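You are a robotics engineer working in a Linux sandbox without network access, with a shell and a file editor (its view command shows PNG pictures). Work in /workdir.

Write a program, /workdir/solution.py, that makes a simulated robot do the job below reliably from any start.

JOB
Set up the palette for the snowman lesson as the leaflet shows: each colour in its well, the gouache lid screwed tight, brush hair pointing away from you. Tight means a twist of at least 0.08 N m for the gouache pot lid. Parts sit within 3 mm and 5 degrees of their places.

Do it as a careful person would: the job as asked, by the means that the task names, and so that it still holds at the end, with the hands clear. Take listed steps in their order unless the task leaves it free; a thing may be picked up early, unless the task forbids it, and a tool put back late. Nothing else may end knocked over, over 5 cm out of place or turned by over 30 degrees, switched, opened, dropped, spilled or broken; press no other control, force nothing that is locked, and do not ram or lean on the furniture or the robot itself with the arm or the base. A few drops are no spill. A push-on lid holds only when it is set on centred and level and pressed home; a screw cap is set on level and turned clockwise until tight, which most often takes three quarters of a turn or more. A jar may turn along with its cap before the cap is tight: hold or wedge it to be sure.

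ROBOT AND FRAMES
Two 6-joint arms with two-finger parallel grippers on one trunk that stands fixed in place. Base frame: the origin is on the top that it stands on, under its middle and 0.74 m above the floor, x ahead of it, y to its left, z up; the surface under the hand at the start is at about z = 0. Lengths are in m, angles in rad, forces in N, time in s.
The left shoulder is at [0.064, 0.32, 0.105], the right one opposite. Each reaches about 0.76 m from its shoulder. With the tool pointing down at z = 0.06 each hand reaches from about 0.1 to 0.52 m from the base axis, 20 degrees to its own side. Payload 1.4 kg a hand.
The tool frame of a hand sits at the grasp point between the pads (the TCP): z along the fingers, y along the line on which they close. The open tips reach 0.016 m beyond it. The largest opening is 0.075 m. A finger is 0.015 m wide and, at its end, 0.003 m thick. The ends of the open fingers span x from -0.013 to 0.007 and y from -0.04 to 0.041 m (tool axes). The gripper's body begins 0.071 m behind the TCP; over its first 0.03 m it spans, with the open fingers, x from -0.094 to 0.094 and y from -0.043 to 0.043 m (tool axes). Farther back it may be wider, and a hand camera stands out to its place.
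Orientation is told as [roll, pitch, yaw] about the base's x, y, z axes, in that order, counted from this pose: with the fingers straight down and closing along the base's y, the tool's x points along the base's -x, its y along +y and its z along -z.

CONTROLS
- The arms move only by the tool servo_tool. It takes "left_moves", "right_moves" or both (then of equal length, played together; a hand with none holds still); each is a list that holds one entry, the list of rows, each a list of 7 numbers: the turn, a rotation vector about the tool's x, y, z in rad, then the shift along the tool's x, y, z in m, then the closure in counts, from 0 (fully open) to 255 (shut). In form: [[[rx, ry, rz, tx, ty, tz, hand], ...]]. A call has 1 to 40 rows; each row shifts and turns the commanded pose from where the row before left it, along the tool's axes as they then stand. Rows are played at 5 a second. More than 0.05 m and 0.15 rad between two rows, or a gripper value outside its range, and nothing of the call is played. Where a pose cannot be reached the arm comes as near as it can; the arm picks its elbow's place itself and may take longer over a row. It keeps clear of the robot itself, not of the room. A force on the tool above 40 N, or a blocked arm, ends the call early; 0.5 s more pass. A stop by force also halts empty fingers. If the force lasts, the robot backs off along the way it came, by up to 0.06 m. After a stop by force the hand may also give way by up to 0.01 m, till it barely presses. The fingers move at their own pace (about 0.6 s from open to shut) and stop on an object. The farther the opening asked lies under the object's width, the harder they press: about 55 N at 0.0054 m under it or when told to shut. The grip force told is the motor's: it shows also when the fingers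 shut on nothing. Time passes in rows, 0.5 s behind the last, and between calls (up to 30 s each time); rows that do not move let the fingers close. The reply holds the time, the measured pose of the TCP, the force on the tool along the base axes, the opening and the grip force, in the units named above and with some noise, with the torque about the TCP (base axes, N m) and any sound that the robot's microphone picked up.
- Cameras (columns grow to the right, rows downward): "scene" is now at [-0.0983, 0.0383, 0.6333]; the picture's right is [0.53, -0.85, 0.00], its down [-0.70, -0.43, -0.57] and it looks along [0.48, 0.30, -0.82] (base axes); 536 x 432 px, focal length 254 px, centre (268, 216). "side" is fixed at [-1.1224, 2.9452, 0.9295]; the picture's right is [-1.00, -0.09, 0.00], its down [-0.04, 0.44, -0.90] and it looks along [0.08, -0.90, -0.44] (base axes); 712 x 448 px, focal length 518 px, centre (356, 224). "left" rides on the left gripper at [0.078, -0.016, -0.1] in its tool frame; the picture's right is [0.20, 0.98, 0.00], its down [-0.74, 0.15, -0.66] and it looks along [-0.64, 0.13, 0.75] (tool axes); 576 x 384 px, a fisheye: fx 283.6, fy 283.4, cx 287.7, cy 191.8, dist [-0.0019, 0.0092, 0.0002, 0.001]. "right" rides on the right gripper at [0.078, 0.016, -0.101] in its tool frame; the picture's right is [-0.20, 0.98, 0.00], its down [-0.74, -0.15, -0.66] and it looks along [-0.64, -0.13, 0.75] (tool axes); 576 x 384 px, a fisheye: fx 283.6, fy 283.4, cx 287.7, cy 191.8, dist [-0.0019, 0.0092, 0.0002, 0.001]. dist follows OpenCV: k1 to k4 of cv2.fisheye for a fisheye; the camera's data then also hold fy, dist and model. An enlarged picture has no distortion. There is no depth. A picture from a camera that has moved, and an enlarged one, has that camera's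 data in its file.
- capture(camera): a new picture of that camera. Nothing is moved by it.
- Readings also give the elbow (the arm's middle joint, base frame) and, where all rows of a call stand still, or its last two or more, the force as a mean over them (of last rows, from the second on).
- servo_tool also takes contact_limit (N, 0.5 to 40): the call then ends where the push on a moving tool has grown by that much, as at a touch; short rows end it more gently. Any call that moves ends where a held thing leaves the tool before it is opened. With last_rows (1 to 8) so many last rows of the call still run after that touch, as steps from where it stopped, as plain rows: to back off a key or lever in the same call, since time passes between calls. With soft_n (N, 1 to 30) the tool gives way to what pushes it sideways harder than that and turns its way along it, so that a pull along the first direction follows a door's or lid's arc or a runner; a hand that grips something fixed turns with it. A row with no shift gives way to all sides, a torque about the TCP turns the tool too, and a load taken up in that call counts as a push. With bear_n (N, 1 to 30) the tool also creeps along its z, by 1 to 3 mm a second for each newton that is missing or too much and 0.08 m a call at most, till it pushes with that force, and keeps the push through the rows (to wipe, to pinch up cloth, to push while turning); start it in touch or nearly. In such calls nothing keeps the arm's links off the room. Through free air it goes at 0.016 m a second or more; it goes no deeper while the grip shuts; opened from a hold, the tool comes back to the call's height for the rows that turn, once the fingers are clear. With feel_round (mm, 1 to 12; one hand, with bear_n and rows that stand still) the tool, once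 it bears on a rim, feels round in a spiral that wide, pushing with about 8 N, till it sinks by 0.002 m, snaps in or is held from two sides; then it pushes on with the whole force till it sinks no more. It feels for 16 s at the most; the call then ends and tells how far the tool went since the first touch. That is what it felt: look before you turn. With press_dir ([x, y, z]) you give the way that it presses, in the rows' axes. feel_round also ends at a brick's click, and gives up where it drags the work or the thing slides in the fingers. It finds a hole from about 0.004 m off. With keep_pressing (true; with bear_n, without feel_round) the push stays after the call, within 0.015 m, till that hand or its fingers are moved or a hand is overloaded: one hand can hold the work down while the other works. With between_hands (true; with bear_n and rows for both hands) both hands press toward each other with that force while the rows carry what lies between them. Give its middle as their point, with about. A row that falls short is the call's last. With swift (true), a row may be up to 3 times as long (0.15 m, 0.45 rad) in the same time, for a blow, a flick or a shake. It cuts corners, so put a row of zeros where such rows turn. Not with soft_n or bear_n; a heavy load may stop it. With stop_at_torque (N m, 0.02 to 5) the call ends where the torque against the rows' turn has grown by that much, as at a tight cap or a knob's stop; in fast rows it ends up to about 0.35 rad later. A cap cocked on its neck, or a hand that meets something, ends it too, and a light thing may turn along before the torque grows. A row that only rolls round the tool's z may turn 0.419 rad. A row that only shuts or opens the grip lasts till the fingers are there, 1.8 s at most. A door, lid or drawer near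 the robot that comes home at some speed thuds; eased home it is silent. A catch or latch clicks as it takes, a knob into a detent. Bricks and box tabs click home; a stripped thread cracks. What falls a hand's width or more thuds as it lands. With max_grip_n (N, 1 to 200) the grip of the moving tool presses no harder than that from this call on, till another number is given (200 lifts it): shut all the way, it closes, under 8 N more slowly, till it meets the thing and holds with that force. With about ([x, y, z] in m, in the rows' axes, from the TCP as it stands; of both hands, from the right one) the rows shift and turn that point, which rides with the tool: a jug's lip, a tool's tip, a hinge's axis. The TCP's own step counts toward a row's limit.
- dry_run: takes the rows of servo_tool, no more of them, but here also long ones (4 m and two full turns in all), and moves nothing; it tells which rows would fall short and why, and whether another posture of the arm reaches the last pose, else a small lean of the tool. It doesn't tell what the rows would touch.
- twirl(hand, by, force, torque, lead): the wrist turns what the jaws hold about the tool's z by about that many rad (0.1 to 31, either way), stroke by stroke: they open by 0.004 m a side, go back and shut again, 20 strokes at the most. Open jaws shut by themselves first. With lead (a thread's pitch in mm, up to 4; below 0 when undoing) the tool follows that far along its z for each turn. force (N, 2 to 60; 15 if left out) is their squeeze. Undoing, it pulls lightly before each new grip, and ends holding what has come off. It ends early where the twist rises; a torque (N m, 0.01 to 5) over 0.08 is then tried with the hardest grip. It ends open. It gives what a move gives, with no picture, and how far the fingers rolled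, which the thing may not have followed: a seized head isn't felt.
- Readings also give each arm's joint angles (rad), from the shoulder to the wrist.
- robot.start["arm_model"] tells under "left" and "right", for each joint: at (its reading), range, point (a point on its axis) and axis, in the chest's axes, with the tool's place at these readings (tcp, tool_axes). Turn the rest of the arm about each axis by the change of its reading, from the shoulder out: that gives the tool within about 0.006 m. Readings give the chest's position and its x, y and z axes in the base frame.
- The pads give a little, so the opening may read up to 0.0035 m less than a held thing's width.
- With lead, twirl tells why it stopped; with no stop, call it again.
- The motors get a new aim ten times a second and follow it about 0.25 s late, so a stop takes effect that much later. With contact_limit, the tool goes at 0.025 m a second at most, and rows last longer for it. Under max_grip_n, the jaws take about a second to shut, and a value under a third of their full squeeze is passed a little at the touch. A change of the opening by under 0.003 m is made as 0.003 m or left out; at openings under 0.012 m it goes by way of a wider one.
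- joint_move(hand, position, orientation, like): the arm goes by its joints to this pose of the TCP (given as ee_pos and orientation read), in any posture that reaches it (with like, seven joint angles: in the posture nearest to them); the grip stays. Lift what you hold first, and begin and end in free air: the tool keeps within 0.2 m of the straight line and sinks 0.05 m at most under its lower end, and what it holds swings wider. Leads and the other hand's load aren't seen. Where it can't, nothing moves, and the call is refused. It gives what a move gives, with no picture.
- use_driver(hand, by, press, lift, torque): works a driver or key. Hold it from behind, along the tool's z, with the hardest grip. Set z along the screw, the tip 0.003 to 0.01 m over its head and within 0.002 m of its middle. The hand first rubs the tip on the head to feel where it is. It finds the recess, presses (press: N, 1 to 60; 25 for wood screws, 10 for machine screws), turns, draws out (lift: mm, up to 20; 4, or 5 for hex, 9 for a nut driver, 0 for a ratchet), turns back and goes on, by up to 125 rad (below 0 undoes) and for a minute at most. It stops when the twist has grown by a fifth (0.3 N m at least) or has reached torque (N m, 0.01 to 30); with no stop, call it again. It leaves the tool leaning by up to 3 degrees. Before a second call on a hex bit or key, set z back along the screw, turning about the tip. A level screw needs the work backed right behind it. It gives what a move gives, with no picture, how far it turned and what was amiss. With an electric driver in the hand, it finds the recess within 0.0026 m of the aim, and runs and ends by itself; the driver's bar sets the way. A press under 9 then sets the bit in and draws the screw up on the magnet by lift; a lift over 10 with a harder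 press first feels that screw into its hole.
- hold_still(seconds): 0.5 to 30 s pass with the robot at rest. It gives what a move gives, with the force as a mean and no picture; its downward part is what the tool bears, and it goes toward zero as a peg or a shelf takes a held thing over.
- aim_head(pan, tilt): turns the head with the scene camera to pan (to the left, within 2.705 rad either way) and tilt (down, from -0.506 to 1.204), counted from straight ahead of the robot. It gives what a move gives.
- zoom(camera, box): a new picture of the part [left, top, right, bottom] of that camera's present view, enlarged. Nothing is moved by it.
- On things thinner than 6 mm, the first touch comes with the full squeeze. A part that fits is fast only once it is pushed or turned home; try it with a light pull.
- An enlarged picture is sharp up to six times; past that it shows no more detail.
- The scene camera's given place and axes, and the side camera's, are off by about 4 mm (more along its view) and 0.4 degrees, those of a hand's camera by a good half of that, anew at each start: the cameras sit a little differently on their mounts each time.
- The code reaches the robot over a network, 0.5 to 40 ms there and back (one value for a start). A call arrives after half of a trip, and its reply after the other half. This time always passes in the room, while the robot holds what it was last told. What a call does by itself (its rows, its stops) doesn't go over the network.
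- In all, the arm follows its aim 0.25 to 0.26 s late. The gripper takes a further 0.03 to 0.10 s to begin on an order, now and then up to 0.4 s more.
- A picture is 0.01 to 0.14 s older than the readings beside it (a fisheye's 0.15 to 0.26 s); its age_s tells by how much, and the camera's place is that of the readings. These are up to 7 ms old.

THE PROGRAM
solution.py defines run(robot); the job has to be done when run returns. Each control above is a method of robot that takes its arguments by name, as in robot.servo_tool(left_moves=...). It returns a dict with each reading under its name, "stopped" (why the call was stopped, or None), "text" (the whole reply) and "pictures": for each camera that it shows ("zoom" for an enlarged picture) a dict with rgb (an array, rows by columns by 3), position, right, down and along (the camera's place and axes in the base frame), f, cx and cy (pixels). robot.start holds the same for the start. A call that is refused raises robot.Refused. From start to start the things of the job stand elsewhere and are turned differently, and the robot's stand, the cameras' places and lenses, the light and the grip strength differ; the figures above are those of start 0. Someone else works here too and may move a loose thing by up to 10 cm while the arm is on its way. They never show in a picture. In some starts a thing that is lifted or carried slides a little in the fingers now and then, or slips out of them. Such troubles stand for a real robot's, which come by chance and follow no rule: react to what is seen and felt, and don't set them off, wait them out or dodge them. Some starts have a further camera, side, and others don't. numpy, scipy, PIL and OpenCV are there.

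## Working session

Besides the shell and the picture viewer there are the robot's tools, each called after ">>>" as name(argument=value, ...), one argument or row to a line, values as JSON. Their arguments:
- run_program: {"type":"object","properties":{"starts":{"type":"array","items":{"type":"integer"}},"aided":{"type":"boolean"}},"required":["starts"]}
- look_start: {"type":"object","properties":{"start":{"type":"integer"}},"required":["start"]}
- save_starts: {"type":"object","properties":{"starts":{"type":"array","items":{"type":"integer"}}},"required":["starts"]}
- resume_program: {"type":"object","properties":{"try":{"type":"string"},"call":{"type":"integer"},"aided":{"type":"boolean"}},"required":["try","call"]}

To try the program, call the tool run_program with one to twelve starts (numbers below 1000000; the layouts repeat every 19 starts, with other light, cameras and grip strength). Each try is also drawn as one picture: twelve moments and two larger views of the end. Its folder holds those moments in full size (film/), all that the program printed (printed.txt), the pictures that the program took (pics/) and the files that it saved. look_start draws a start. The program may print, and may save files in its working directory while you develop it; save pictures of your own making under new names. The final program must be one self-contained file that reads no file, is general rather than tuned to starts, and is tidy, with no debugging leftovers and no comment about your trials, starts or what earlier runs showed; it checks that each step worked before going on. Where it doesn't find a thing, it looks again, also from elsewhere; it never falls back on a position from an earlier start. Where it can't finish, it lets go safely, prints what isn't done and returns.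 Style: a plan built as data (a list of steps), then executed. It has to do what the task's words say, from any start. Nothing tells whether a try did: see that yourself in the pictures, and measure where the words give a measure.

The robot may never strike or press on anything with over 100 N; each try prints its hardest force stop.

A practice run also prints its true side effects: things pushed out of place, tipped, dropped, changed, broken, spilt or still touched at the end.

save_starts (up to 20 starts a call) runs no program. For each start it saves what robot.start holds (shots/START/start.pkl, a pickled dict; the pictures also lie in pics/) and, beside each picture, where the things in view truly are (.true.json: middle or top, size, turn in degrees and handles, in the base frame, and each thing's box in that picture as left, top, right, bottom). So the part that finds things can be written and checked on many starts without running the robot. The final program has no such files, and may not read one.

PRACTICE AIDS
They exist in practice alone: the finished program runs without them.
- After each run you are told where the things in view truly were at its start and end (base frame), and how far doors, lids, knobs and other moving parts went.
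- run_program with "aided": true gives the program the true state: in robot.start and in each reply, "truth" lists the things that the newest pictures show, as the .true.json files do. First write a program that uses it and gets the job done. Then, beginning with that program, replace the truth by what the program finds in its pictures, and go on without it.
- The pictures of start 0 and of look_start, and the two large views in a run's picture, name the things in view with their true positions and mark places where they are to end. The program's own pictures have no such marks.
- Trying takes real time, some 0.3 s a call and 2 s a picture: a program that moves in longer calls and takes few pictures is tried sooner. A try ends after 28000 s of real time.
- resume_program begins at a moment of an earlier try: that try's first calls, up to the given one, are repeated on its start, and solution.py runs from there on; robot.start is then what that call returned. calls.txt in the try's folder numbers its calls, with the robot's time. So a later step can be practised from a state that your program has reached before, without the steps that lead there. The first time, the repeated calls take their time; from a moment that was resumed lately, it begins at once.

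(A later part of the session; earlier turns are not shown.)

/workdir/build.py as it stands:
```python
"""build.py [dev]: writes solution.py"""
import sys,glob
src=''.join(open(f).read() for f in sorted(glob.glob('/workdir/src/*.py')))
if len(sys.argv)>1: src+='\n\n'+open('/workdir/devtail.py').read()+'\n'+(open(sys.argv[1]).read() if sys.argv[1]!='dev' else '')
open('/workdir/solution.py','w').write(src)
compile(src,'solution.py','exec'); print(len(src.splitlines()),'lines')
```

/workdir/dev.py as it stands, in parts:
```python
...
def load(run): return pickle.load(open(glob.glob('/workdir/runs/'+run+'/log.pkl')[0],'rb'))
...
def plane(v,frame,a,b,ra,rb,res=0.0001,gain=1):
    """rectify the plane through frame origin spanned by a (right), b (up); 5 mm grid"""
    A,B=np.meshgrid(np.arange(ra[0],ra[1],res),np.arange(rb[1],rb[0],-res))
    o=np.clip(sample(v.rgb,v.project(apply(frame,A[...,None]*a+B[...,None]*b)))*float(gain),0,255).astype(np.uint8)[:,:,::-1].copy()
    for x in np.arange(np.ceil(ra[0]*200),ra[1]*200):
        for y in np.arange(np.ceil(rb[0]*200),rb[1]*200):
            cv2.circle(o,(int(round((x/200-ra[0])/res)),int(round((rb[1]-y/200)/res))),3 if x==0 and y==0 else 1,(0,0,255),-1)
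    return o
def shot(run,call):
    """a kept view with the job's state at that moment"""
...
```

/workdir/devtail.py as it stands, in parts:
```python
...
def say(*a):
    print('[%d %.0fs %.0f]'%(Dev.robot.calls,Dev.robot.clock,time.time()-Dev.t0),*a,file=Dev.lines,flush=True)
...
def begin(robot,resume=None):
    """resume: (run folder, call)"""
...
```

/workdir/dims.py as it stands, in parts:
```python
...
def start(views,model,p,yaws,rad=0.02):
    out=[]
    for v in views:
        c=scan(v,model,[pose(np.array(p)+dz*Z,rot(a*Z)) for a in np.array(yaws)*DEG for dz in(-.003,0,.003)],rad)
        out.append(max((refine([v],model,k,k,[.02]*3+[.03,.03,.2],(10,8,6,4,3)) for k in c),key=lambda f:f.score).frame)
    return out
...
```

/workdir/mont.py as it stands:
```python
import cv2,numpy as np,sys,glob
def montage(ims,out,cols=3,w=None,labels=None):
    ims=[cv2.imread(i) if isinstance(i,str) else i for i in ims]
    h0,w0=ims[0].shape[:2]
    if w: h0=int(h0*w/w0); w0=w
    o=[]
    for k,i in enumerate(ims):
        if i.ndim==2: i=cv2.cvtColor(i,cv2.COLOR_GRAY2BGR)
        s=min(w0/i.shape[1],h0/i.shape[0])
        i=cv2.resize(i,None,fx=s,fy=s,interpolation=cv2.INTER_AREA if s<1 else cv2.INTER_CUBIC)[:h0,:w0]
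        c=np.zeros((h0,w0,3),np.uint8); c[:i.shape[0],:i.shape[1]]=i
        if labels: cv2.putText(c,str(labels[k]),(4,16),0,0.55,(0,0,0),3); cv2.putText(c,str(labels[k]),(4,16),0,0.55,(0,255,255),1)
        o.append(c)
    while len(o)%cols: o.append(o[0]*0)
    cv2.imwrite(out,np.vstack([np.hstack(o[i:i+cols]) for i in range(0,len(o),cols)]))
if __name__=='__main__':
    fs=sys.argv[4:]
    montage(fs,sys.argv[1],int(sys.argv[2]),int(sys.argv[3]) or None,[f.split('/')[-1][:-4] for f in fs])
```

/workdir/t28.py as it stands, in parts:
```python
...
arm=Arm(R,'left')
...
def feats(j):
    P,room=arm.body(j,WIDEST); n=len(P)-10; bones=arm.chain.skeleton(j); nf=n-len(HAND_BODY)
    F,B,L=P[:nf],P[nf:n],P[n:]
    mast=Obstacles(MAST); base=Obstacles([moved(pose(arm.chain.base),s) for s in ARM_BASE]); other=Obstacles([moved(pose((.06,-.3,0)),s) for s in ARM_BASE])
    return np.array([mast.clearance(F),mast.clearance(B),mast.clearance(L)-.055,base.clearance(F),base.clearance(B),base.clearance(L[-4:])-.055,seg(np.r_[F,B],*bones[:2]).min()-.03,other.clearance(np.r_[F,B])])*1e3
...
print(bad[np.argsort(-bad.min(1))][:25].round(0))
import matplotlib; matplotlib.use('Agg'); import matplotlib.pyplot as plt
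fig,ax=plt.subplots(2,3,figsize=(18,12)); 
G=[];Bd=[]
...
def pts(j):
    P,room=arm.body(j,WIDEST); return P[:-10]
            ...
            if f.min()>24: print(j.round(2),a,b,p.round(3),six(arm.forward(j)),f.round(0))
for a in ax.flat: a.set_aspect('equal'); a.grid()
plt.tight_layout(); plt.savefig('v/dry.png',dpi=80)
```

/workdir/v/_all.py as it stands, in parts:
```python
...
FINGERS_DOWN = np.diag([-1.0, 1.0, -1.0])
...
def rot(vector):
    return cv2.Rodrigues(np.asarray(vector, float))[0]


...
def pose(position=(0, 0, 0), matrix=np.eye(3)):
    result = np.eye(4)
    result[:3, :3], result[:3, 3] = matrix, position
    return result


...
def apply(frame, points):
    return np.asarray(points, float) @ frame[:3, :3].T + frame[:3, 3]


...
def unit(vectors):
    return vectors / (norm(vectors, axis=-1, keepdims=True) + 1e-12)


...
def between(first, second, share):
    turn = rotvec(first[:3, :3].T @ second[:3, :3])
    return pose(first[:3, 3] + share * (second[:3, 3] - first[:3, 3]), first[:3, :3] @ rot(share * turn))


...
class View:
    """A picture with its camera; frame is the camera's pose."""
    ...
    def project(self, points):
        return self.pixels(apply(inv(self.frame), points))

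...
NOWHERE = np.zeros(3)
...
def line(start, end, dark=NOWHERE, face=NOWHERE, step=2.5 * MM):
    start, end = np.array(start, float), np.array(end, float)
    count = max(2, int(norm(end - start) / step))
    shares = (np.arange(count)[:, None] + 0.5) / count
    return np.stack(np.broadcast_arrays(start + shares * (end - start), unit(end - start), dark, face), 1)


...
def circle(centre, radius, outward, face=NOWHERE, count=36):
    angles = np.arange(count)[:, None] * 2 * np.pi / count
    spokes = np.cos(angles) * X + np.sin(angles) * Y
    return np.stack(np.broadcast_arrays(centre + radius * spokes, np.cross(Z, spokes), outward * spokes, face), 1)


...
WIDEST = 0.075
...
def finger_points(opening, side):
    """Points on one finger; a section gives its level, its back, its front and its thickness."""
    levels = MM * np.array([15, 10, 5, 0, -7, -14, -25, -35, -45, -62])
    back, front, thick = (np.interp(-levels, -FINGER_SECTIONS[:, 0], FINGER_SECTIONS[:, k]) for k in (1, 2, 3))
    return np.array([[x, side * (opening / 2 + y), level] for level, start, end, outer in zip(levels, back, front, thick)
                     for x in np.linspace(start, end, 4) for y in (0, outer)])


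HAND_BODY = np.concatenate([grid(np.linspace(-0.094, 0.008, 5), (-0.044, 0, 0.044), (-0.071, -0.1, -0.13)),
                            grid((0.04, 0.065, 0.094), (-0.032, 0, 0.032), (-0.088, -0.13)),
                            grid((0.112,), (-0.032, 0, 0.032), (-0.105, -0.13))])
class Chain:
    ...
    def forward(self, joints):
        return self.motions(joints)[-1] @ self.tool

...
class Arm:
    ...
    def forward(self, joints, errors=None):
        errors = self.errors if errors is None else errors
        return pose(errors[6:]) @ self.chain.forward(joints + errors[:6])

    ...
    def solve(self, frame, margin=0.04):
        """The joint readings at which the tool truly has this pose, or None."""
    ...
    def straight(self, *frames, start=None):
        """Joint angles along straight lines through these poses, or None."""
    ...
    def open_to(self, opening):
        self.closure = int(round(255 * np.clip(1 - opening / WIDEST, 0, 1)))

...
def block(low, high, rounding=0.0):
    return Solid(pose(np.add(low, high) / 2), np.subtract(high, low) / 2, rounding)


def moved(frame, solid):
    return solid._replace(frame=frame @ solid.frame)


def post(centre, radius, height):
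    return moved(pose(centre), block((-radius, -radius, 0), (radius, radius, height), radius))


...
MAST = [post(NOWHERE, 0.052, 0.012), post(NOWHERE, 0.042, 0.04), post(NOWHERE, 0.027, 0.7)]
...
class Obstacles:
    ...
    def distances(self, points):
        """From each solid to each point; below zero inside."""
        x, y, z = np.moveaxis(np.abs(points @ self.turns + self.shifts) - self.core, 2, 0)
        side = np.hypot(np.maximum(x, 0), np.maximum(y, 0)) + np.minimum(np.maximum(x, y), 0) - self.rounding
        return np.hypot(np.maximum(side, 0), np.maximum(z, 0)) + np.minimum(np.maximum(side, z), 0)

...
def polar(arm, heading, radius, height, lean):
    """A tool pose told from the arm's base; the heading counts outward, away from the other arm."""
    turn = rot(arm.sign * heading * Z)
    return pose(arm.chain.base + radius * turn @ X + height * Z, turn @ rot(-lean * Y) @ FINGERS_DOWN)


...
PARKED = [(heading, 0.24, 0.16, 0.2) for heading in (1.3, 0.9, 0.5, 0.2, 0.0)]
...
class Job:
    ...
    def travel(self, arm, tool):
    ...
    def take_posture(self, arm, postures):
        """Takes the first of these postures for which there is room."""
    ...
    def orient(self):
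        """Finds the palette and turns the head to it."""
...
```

```bash
cd /workdir && python - <<'E'
s=open('t28.py').read()
s=s.replace("import matplotlib; matplotlib.use('Agg'); import matplotlib.pyplot as plt\nfig,ax=plt.subplots(2,3,figsize=(18,12)); ","""
class Ax:
    def __init__(s):
        s.im=np.full((600,600,3),255,np.uint8)
        for k in range(-16,30,2):
            cv2.line(s.im,(300+k*18,0),(300+k*18,600),(220,220,220) if k else (0,0,0)); cv2.line(s.im,(0,0+400-k*18),(600,400-k*18),(220,220,220) if k else (0,0,0))
    def plot(s,x,y,c,ms=3):
        for a,b in zip(np.atleast_1d(x),np.atleast_1d(y)): cv2.circle(s.im,(int(300+a*1800),int(400-b*1800)),ms,(0,160,0) if c[0]=='g' else (0,0,255),-1)
ax=np.array([[Ax() for _ in range(3)] for _ in range(2)])
""")
s=s[:s.index('for a in ax.flat')]+"montage([a.im for a in ax.flat],'v/dry.png',3,600)\n"
open('t28.py','w').write(s)
E
python t28.py | tail -11
```

```text
[-0.79 -0.52  2.62  0.98  2.01 -1.26] 0.004 0.017 [0.086 0.017 0.077] (73.9 468.0 53.8 | -36.0 -154.7 -22.3) [338. 354. 140.  39.  48.  46.  43. 563.]
[-0.87 -0.32  2.58  1.05  1.44  1.22] 0.004 0.052 [ 0.069 -0.013  0.082] (178.5 342.3 18.0 | 146.4 -83.5 8.7) [294. 303. 171.  25.  43.  56.  26. 487.]
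[-0.79 -0.05  2.32  1.27  1.6  -1.27] 0.01 0.035 [0.088 0.028 0.04 ] (117.2 422.6 40.6 | -39.5 -159.8 27.5) [344. 372. 230.  32.  75. 111.  50. 559.]
[-0.71  0.07  2.24  1.36  1.67 -1.15] 0.005 0.017 [0.087 0.036 0.055] (116.6 424.8 52.3 | -35.8 -150.2 29.4) [348. 377. 256.  46.  84. 127.  56. 562.]
[-1.78 -0.55  2.42  1.28  1.63  1.77] 0.005 0.052 [0.069 0.005 0.138] (63.7 443.8 73.0 | 175.5 36.3 -4.9) [327. 341. 121.  25.  42.  79.  27. 568.]
[-0.78 -0.46  2.43  1.27  1.55 -1.42] 0.009 0.035 [0.071 0.01  0.13 ] (118.9 414.6 62.5 | -55.9 -169.3 8.1) [325. 343. 150.  27.  45.  78.  26. 533.]
[ 1.4  -0.22  2.3   1.21  1.54 -0.86] 0.004 0.052 [ 0.099 -0.002  0.132] (113.1 165.0 61.5 | -154.7 -73.8 -1.2) [ 84.  69.  54.  44.  65. 117.  51. 268.]
[ 1.26 -0.31  2.47  1.04  1.35  1.  ] 0.006 0.017 [ 0.087 -0.035  0.102] (35.1 143.4 43.9 | -20.8 -166.1 3.9) [ 58.  82.  93.  24.  65.  85.  45. 274.]
[ 1.34 -0.63  2.62  0.92  1.55  1.53] 0.004 0.035 [0.094 0.012 0.085] (51.7 128.2 39.1 | -16.5 177.5 -20.3) [ 53.  79. 113.  33.  53.  50.  48. 284.]
[ 1.87 -0.25  2.39  1.31  1.71 -1.59] 0.004 0.07 [0.08  0.004 0.128] (87.7 162.6 58.1 | -160.8 27.3 -15.0) [ 79.  75.  34.  35.  54.  88.  32. 301.]
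[ 1.55 -0.71  2.72  0.73  1.34  1.67] 0.005 0.035 [-0.009  0.068  0.048] (-17.4 110.8 48.7 | 5.9 -162.7 32.2) [ 28.  70. 104.  49.  53.  37.  53. 271.]
```

View /workdir/v/dry.png

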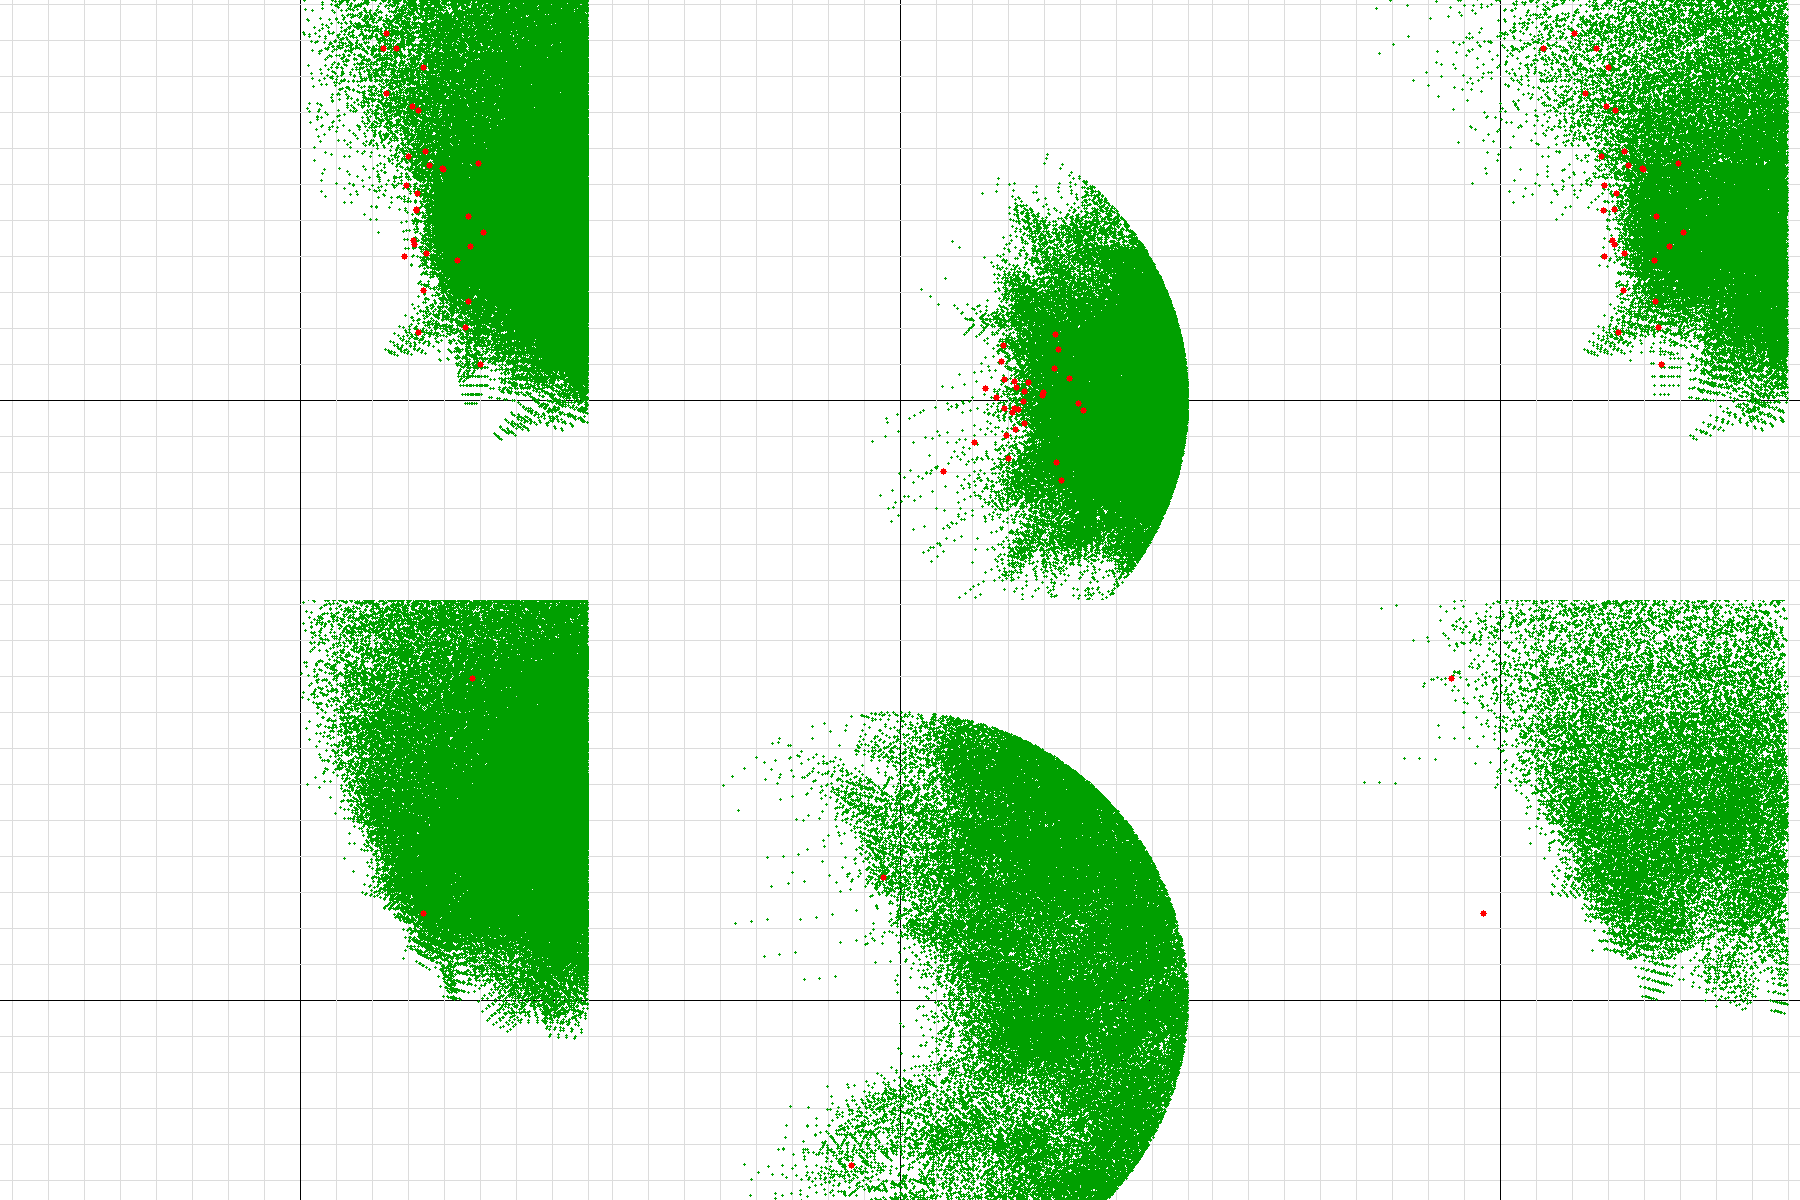

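```bash
cd /workdir && cat >> t28.py <<'E'
ax=np.array([[Ax() for _ in range(3)] for _ in range(2)])
cyl=np.array([[.066*np.cos(a),.066*np.sin(a),z] for a in np.arange(-1,1,.1) for z in np.arange(.03,.135,.006)])
def loc(j): return apply(inv(arm.forward(j))@pose(arm.chain.base,rot(-j[0]*Z)),cyl)
A=np.concatenate([loc(j) for j in G if feats(j)[3]<70])
for a,(lo,hi) in zip(ax.flat,((-.01,.02),(-.04,-.01),(-.07,-.04),(-.1,-.07),(-.13,-.1),(-.17,-.13))):
    k=(A[:,2]>lo)&(A[:,2]<hi); a.plot(A[k,0],A[k,1]+.05,'g',ms=1)
    P=np.concatenate([finger_points(WIDEST,1),finger_points(WIDEST,-1),HAND_BODY]); k=(P[:,2]>=lo)&(P[:,2]<=hi); a.plot(P[k,0],P[k,1]+.05,'r',ms=3)
montage([a.im for a in ax.flat],'v/dry.png',3,600)
E
python t28.py | tail -1
```

```text
[ 1.55 -0.71  2.72  0.73  1.34  1.67] 0.005 0.035 [-0.009  0.068  0.048] (-17.4 110.8 48.7 | 5.9 -162.7 32.2) [ 28.  70. 104.  49.  53.  37.  53. 271.]
```

View /workdir/v/dry.png

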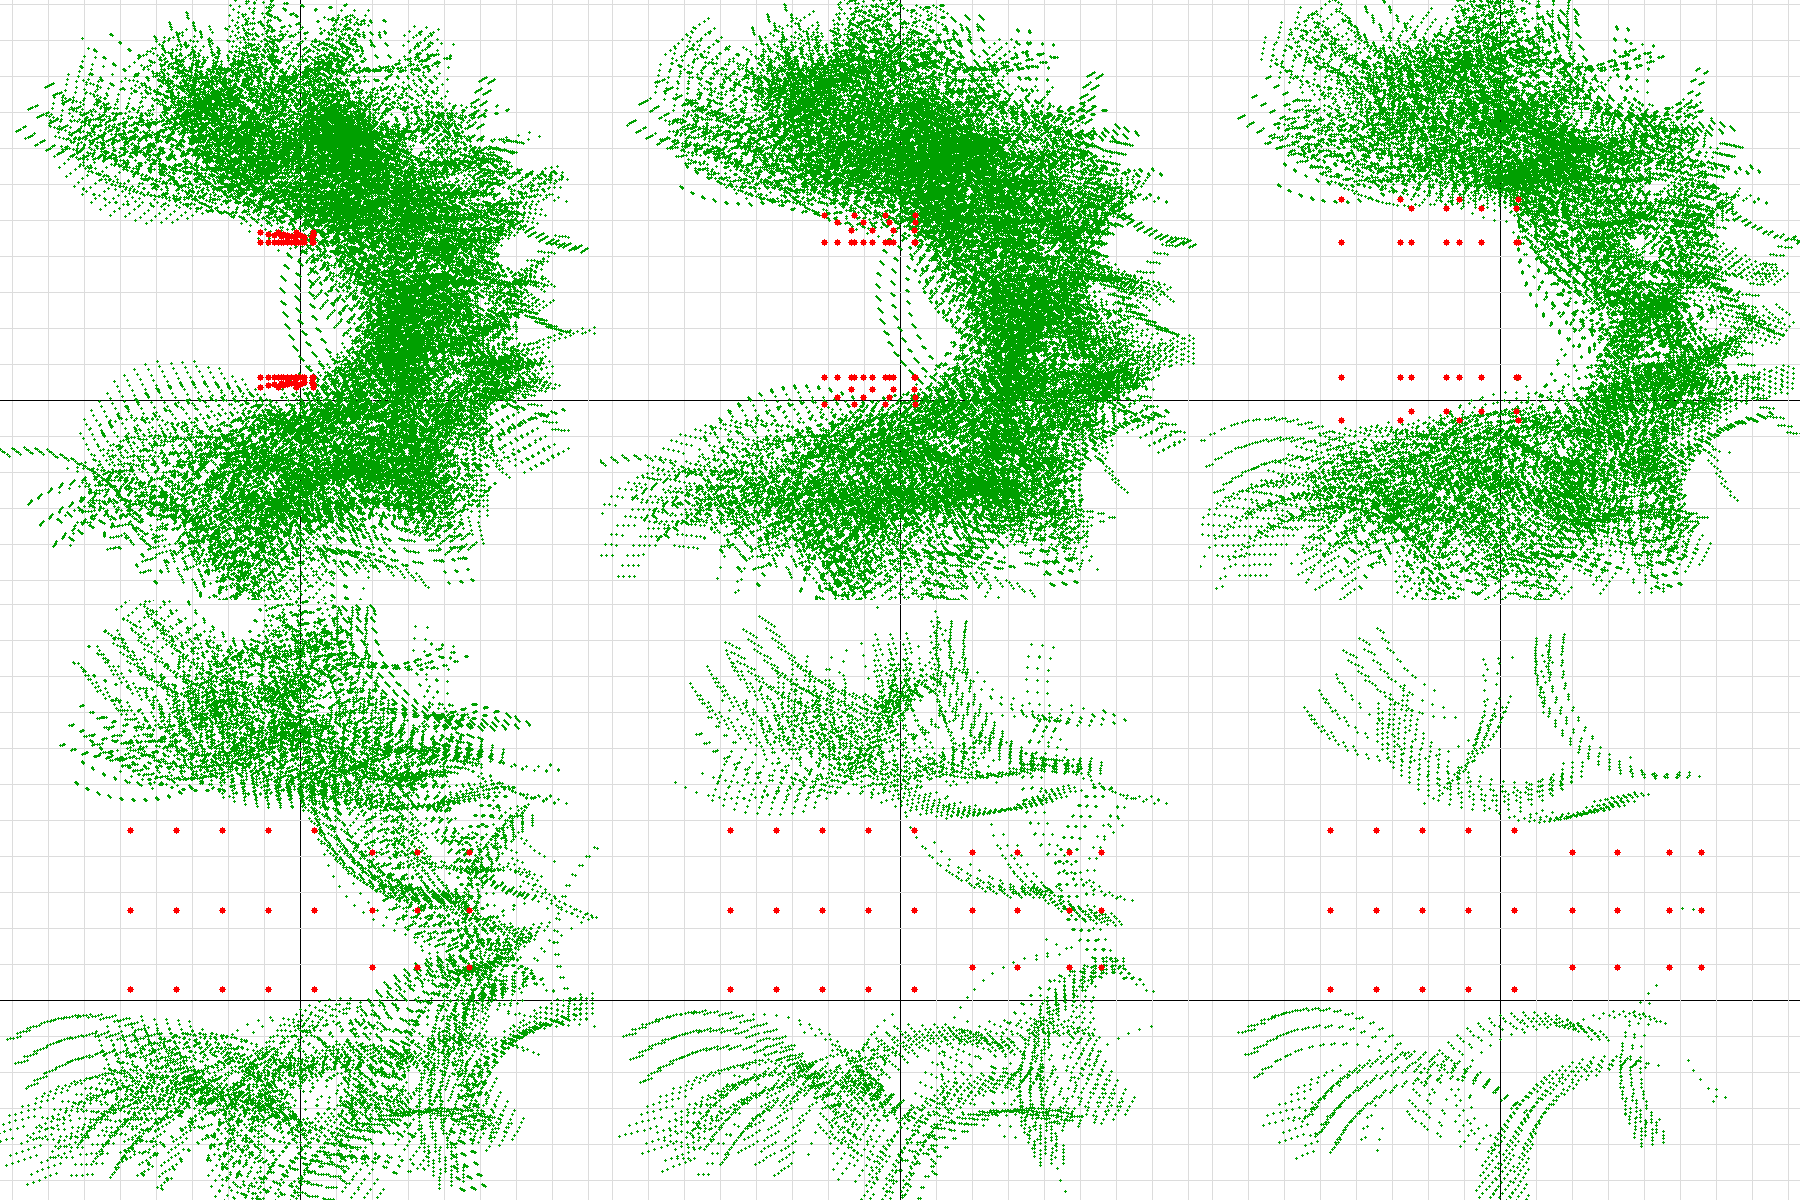

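```bash
cd /workdir && cat >> t28.py <<'E'
ax=np.array([[Ax() for _ in range(3)] for _ in range(2)])
A=np.concatenate([pts(j)-arm.chain.base for j in G])
for a,(lo,hi) in zip(ax.flat,((-.01,.03),(.03,.05),(.05,.07),(.07,.09),(.09,.12),(.12,.16))):
    k=(A[:,2]>lo)&(A[:,2]<hi)&(norm(A[:,:2],axis=1)<.19); a.plot(A[k,1],A[k,0],'g',ms=1)
    for j,*_ in Bd:
        f=feats(j)
        if f.min()>24:
            P=pts(j)-arm.chain.base; k=(P[:,2]>lo)&(P[:,2]<hi); a.plot(P[k,1],P[k,0],'r',ms=1)
montage([a.im for a in ax.flat],'v/dry.png',3,600)
E
python t28.py | tail -1
```

```text
[ 1.55 -0.71  2.72  0.73  1.34  1.67] 0.005 0.035 [-0.009  0.068  0.048] (-17.4 110.8 48.7 | 5.9 -162.7 32.2) [ 28.  70. 104.  49.  53.  37.  53. 271.]
```

View /workdir/v/dry.png

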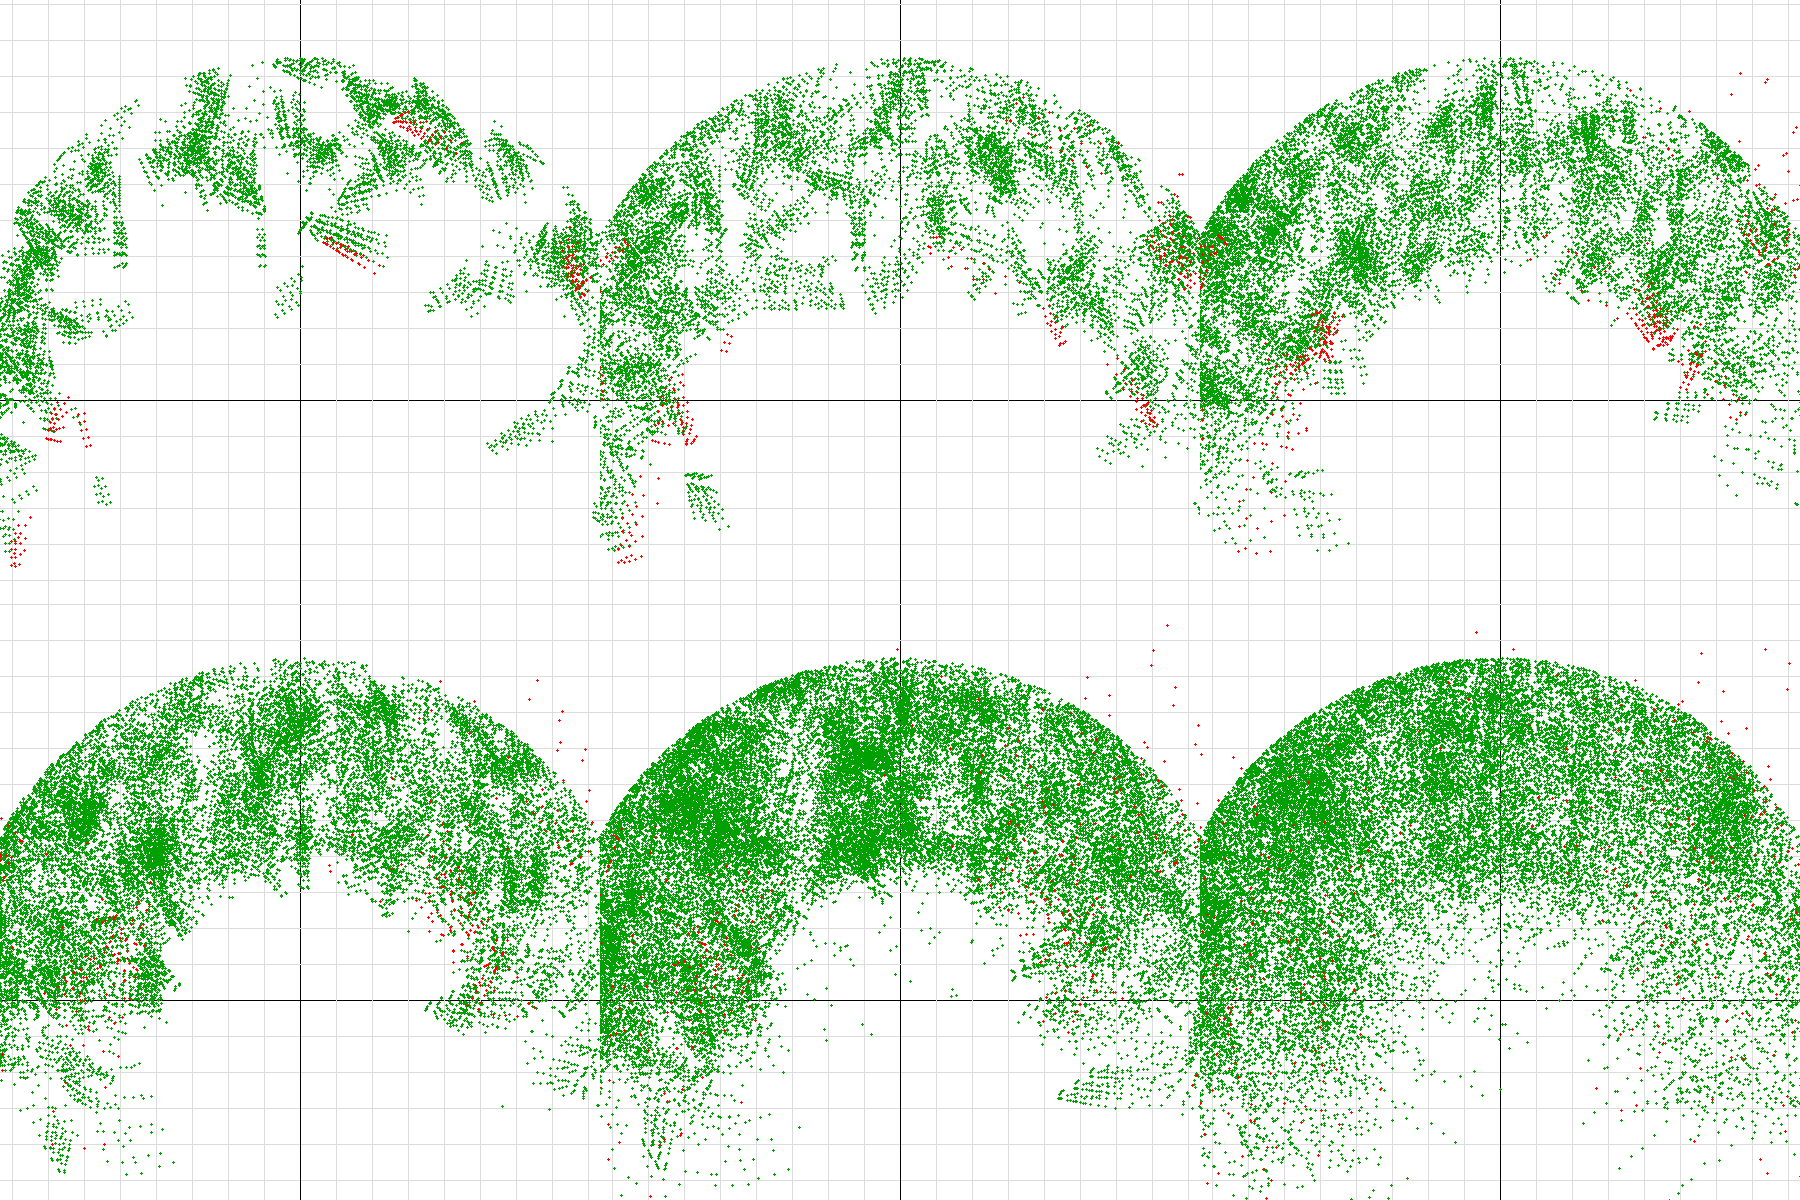

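```bash
cd /workdir && cat t14.py; python - <<'E'
from dev import *
T=pickle.load(open('truth.pkl','rb'))
print(type(T), list(T)[:3] if isinstance(T,dict) else T[0][:1])
O=Obstacles([moved(pose((.06,y,0)),s) for y in(.3,-.3) for s in [block((-.048,-.114,0),(.048,.114,.066)),post(NOWHERE,.068,.15)]]+MAST)
for k in range(19):
    L=T[k].values() if isinstance(T[k],dict) else T[k]
    for x in L:
        c=np.array(x['centre']); d=O.distances(c[None])[:,0]
        if d.min()<.06: print(k,x['name'],c,x.get('yaw'),x.get('tilt'),'d %.0f'%(d.min()*1e3),d.argmin())
E
```

```text
from dev import *
import pickle,time,sys
T=pickle.load(open('truth.pkl','rb'))
OFF={0:0,1:0,4:0,6:0,7:-.1,9:-.1,15:-.35,2:-.4,3:-.4,8:-.4,11:-.4,14:-.4,17:-.4,5:-.5,10:-.5,12:-.5,16:-.5,18:-.5,13:-.6}
class Fake:
    def __init__(s,start): s.start=start
NAMES=['leaf green','lemon','orange','ochre','turquoise','cobalt','violet','grey','sienna','red','rose','black']
def world(L):
    st=pickle.load(open('shots/%d/start.pkl'%L,'rb')); arms=[Arm(Fake(st),s) for s in('left','right')]
    P=pose((.35,.285+OFF[L],PALETTE_TOP)); th=[]
    def put(t,key,flip=0):
        x=[v for n,v in T[L].items() if key in n]
        if not x: return
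        x=x[0]; R=rot(x['yaw']*DEG*Z); c=np.array(x['centre'])
        if x['tilt']>3:
            l=apply(inv(P),c); out=min([(abs(l[0]+.17),-X),(abs(l[0]-.17),X),(abs(l[1]-.45),Y)],key=lambda a:a[0])[1]
            R=rot(np.cross(Z,out)*x['tilt']*DEG)@R
        t.frame=pose(c-R[:,2]*t.kind.height/2,R)
    for n,w in zip(NAMES,PAN_WELLS): t=Thing(n,PAN,(0,0,0),(*w,-.009)); put(t,n+' '); th.append(t)
    t=Thing('dish',DISH,(0,0,0),(*DISH_WELL,-.009),-np.pi/2); t.frame=pose((.3,.015+OFF[L],.009),rot(0*Z)); put(t,'dish'); th.append(t)
    t=Thing('pot',POT,(0,0,0),(*POT_WELL,-.009)); put(t,'pot'); th.append(t)
    t=Thing('dipper',DIPPER,(0,0,0),(*DIPPER_WELL,-.009)); put(t,'dipper'); th.append(t)
    t=Thing('teal',WASH_BRUSH,(0,0,0),(0,.171,.0155)); t.frame=pose((.35,-.075+OFF[L],.025)); th.append(t)
    t=Thing('redb',ROUND_BRUSH,(0,0,0),(0,.13,.014)); t.frame=pose((.35,-.13+OFF[L],.023)); th.append(t)
    return Desk(P,th,arms)
if __name__=='__main__':
  for L in map(int,sys.argv[1:]) if sys.argv[1:] else range(19):
    d=world(L); out=[]; t0=time.time()
    for t in d.things:
        if t.frame is None: out.append(t.name[:4]+':?'); continue
        o=''
        for k in range(3):
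            p=Planner(d,t); tr=p.next_transfer(True)
            if tr is None: o+='NONE'; break
            sl=lambda a:np.arccos(-a.tool[2,2])/DEG
            o+='%s%.0f/%.0f'%(tr.arm.side[0],sl(tr.pick),sl(tr.put))+('*' if gap(tr.pick.tool,tr.pick.frame@tr.grip)[1]>.01 else '')+('!%.1f'%tr.pick.cost if tr.pick.cost>1.5 else '')
            if tr.home: break
            t.frame=settled(d,t.kind,tr.put.frame); o+='~>' if tilt_of(tr.put.frame)>.1 else '>'
        out.append(t.name[:4]+':'+o)
        t.frame=d.palette@t.home
    print(L,OFF[L],' '.join(out),'%.0fs'%(time.time()-t0))
<class 'dict'> [0, 1, 2]
0 rose paint pan [0.099 0.429 0.011] 43.0 0 d 15 0
0 square gouache pot [0.143 0.434 0.026] -79.0 62 d 40 0
1 orange paint pan [0.028 0.416 0.011] 76.0 0 d 2 0
3 violet paint pan [0.092 0.018 0.011] 50.0 0 d 42 4
3 square gouache pot [0.163 0.244 0.028] -20.0 16 d 49 1
4 cobalt paint pan [0.103 0.404 0.011] -176.0 0 d -5 0
5 orange paint pan [ 0.1   -0.013  0.011] -179.0 0 d 49 4
5 square gouache pot [0.029 0.133 0.023] 163.0 0 d 53 0
6 orange paint pan [0.123 0.404 0.011] -152.0 0 d 15 0
6 leaf green paint pan [0.058 0.438 0.011] -109.0 0 d 24 0
7 cobalt paint pan [0.145 0.384 0.011] 136.0 0 d 37 0
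7 rose paint pan [0.17  0.324 0.017] 3.0 26 d 45 1
8 cobalt paint pan [0.165 0.284 0.016] 22.0 23 d 38 1
8 violet paint pan [0.071 0.147 0.011] -92.0 0 d 39 0
9 cobalt paint pan [0.129 0.41  0.011] 112.0 0 d 21 0
9 violet paint pan [0.172 0.274 0.018] 33.0 20 d 47 1
10 rose paint pan [0.103 0.041 0.011] 90.0 0 d 59 4
10 square gouache pot [ 0.053 -0.095  0.023] -99.0 0 d 58 4
11 orange paint pan [0.05  0.077 0.011] -131.0 0 d 40 4
11 cobalt paint pan [0.161 0.282 0.011] 83.0 0 d 35 1
12 orange paint pan [ 0.085 -0.072  0.011] 8.0 0 d 59 4
13 cobalt paint pan [ 0.126 -0.152  0.011] -131.0 0 d 38 2
13 rose paint pan [ 0.042 -0.174  0.011] -63.0 0 d 12 2
14 square gouache pot [0.044 0.175 0.023] -106.0 0 d 11 0
15 leaf green paint pan [0.162 0.297 0.016] 144.0 14 d 34 1
15 cobalt paint pan [0.137 0.163 0.011] -94.0 0 d 37 0
15 rose paint pan [0.168 0.238 0.016] 0.0 22 d 57 1
16 violet paint pan [ 0.167 -0.186  0.017] 40.0 16 d 59 2
18 leaf green paint pan [ 0.091 -0.039  0.011] -96.0 0 d 47 4
```

```bash
cd /workdir && cat > t29.py <<'E'
from dev import *
ims=[]
for L in (4,1,0,6,13,14):
    st=pickle.load(open('shots/%d/start.pkl'%L,'rb')); v=View(st['pictures']['scene']); y=.3 if L!=13 else -.3
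    ims.append(plane(v,pose((.06,y,.008)),-Y,X,(-.18,.18),(-.1,.14),.0006))
fs=sorted(glob.glob('runs/013_start4/views/*head*'))[:12]
for f in fs:
    v,job=shot('013_start4',int(f.split('/')[-1][:4]))
    p=v.project(np.array([.09,.39,0.]))
    if (p>0).all() and (p<v.size).all(): ims.append(v.rgb[:,:,::-1].copy())
montage(ims[:9],'v/base.png',3,640)
E
python t29.py
```

```text
(no output)
```

View /workdir/v/base.png

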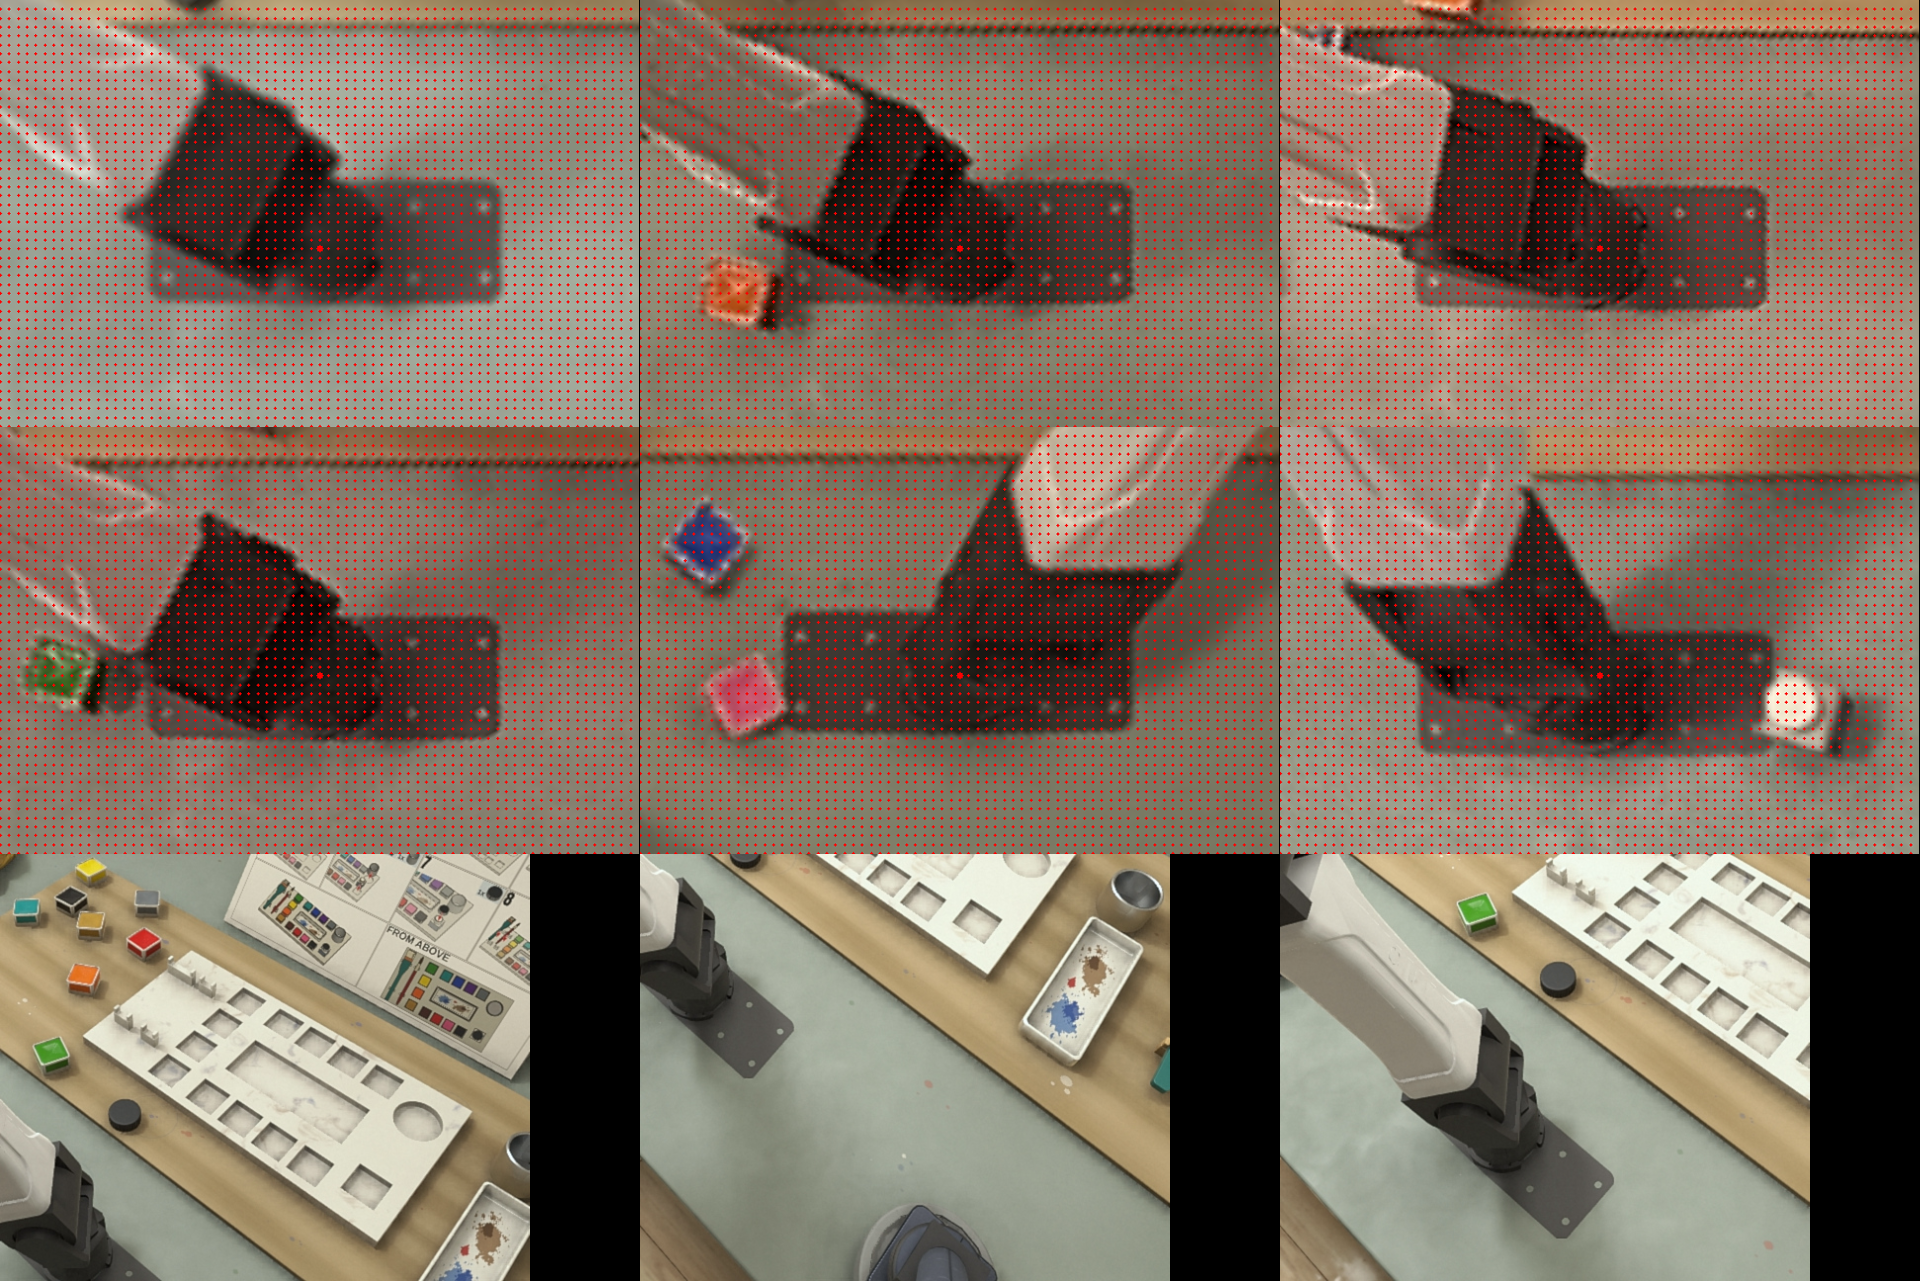

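```bash
cd /workdir && cat > x5.py <<'E'
def run(robot):
    job=begin(robot); out=[]
    try:
        job.orient(); rng=np.random.default_rng(0); arm=job.arms[0]
        job.take_posture(job.arms[1],PARKED)
        arm.open_to(.041)
        for heading in (1.2,-1.2):
            job.travel(arm,polar(arm,heading,.25,.13,.1)); n=0
            while n<200:
                p=arm.chain.base+np.r_[rng.uniform(-.04,.07),np.sign(heading)*rng.uniform(.08,.135),rng.uniform(.02,.035)]
                a=rng.uniform(0,2*np.pi); tool=pose(p,rot(rng.uniform(0,.5)*np.array([np.cos(a),np.sin(a),0]))@rot(rng.uniform(0,2*np.pi)*Z)@FINGERS_DOWN)
                away=unit((p-arm.chain.base)*[1,1,0])
                first=pose(.06*away+.02*Z)@tool
                path=arm.straight(tool,start=first); j0=arm.solve(first)
                if path is None or j0 is None: continue
                path=[j0+s*(arm.joints-j0)*0 for s in (0,)]+[arm.solve(between(first,tool,s),0) for s in np.linspace(0,1,31)[1:]]
                if any(j is None for j in path): continue
                lead=[arm.joints+s*(j0-arm.joints) for s in np.linspace(0,1,9)[1:-1]]
                rows=arm.rows(lead+path)
                r=robot.dry_run(left_moves=[rows]); n+=1
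                out.append((lead+path,r['text']))
    except Exception: say(traceback.format_exc())
    pickle.dump(out,open('dry.pkl','wb'))
E
python build.py x5.py
```

```text
1913 lines
```

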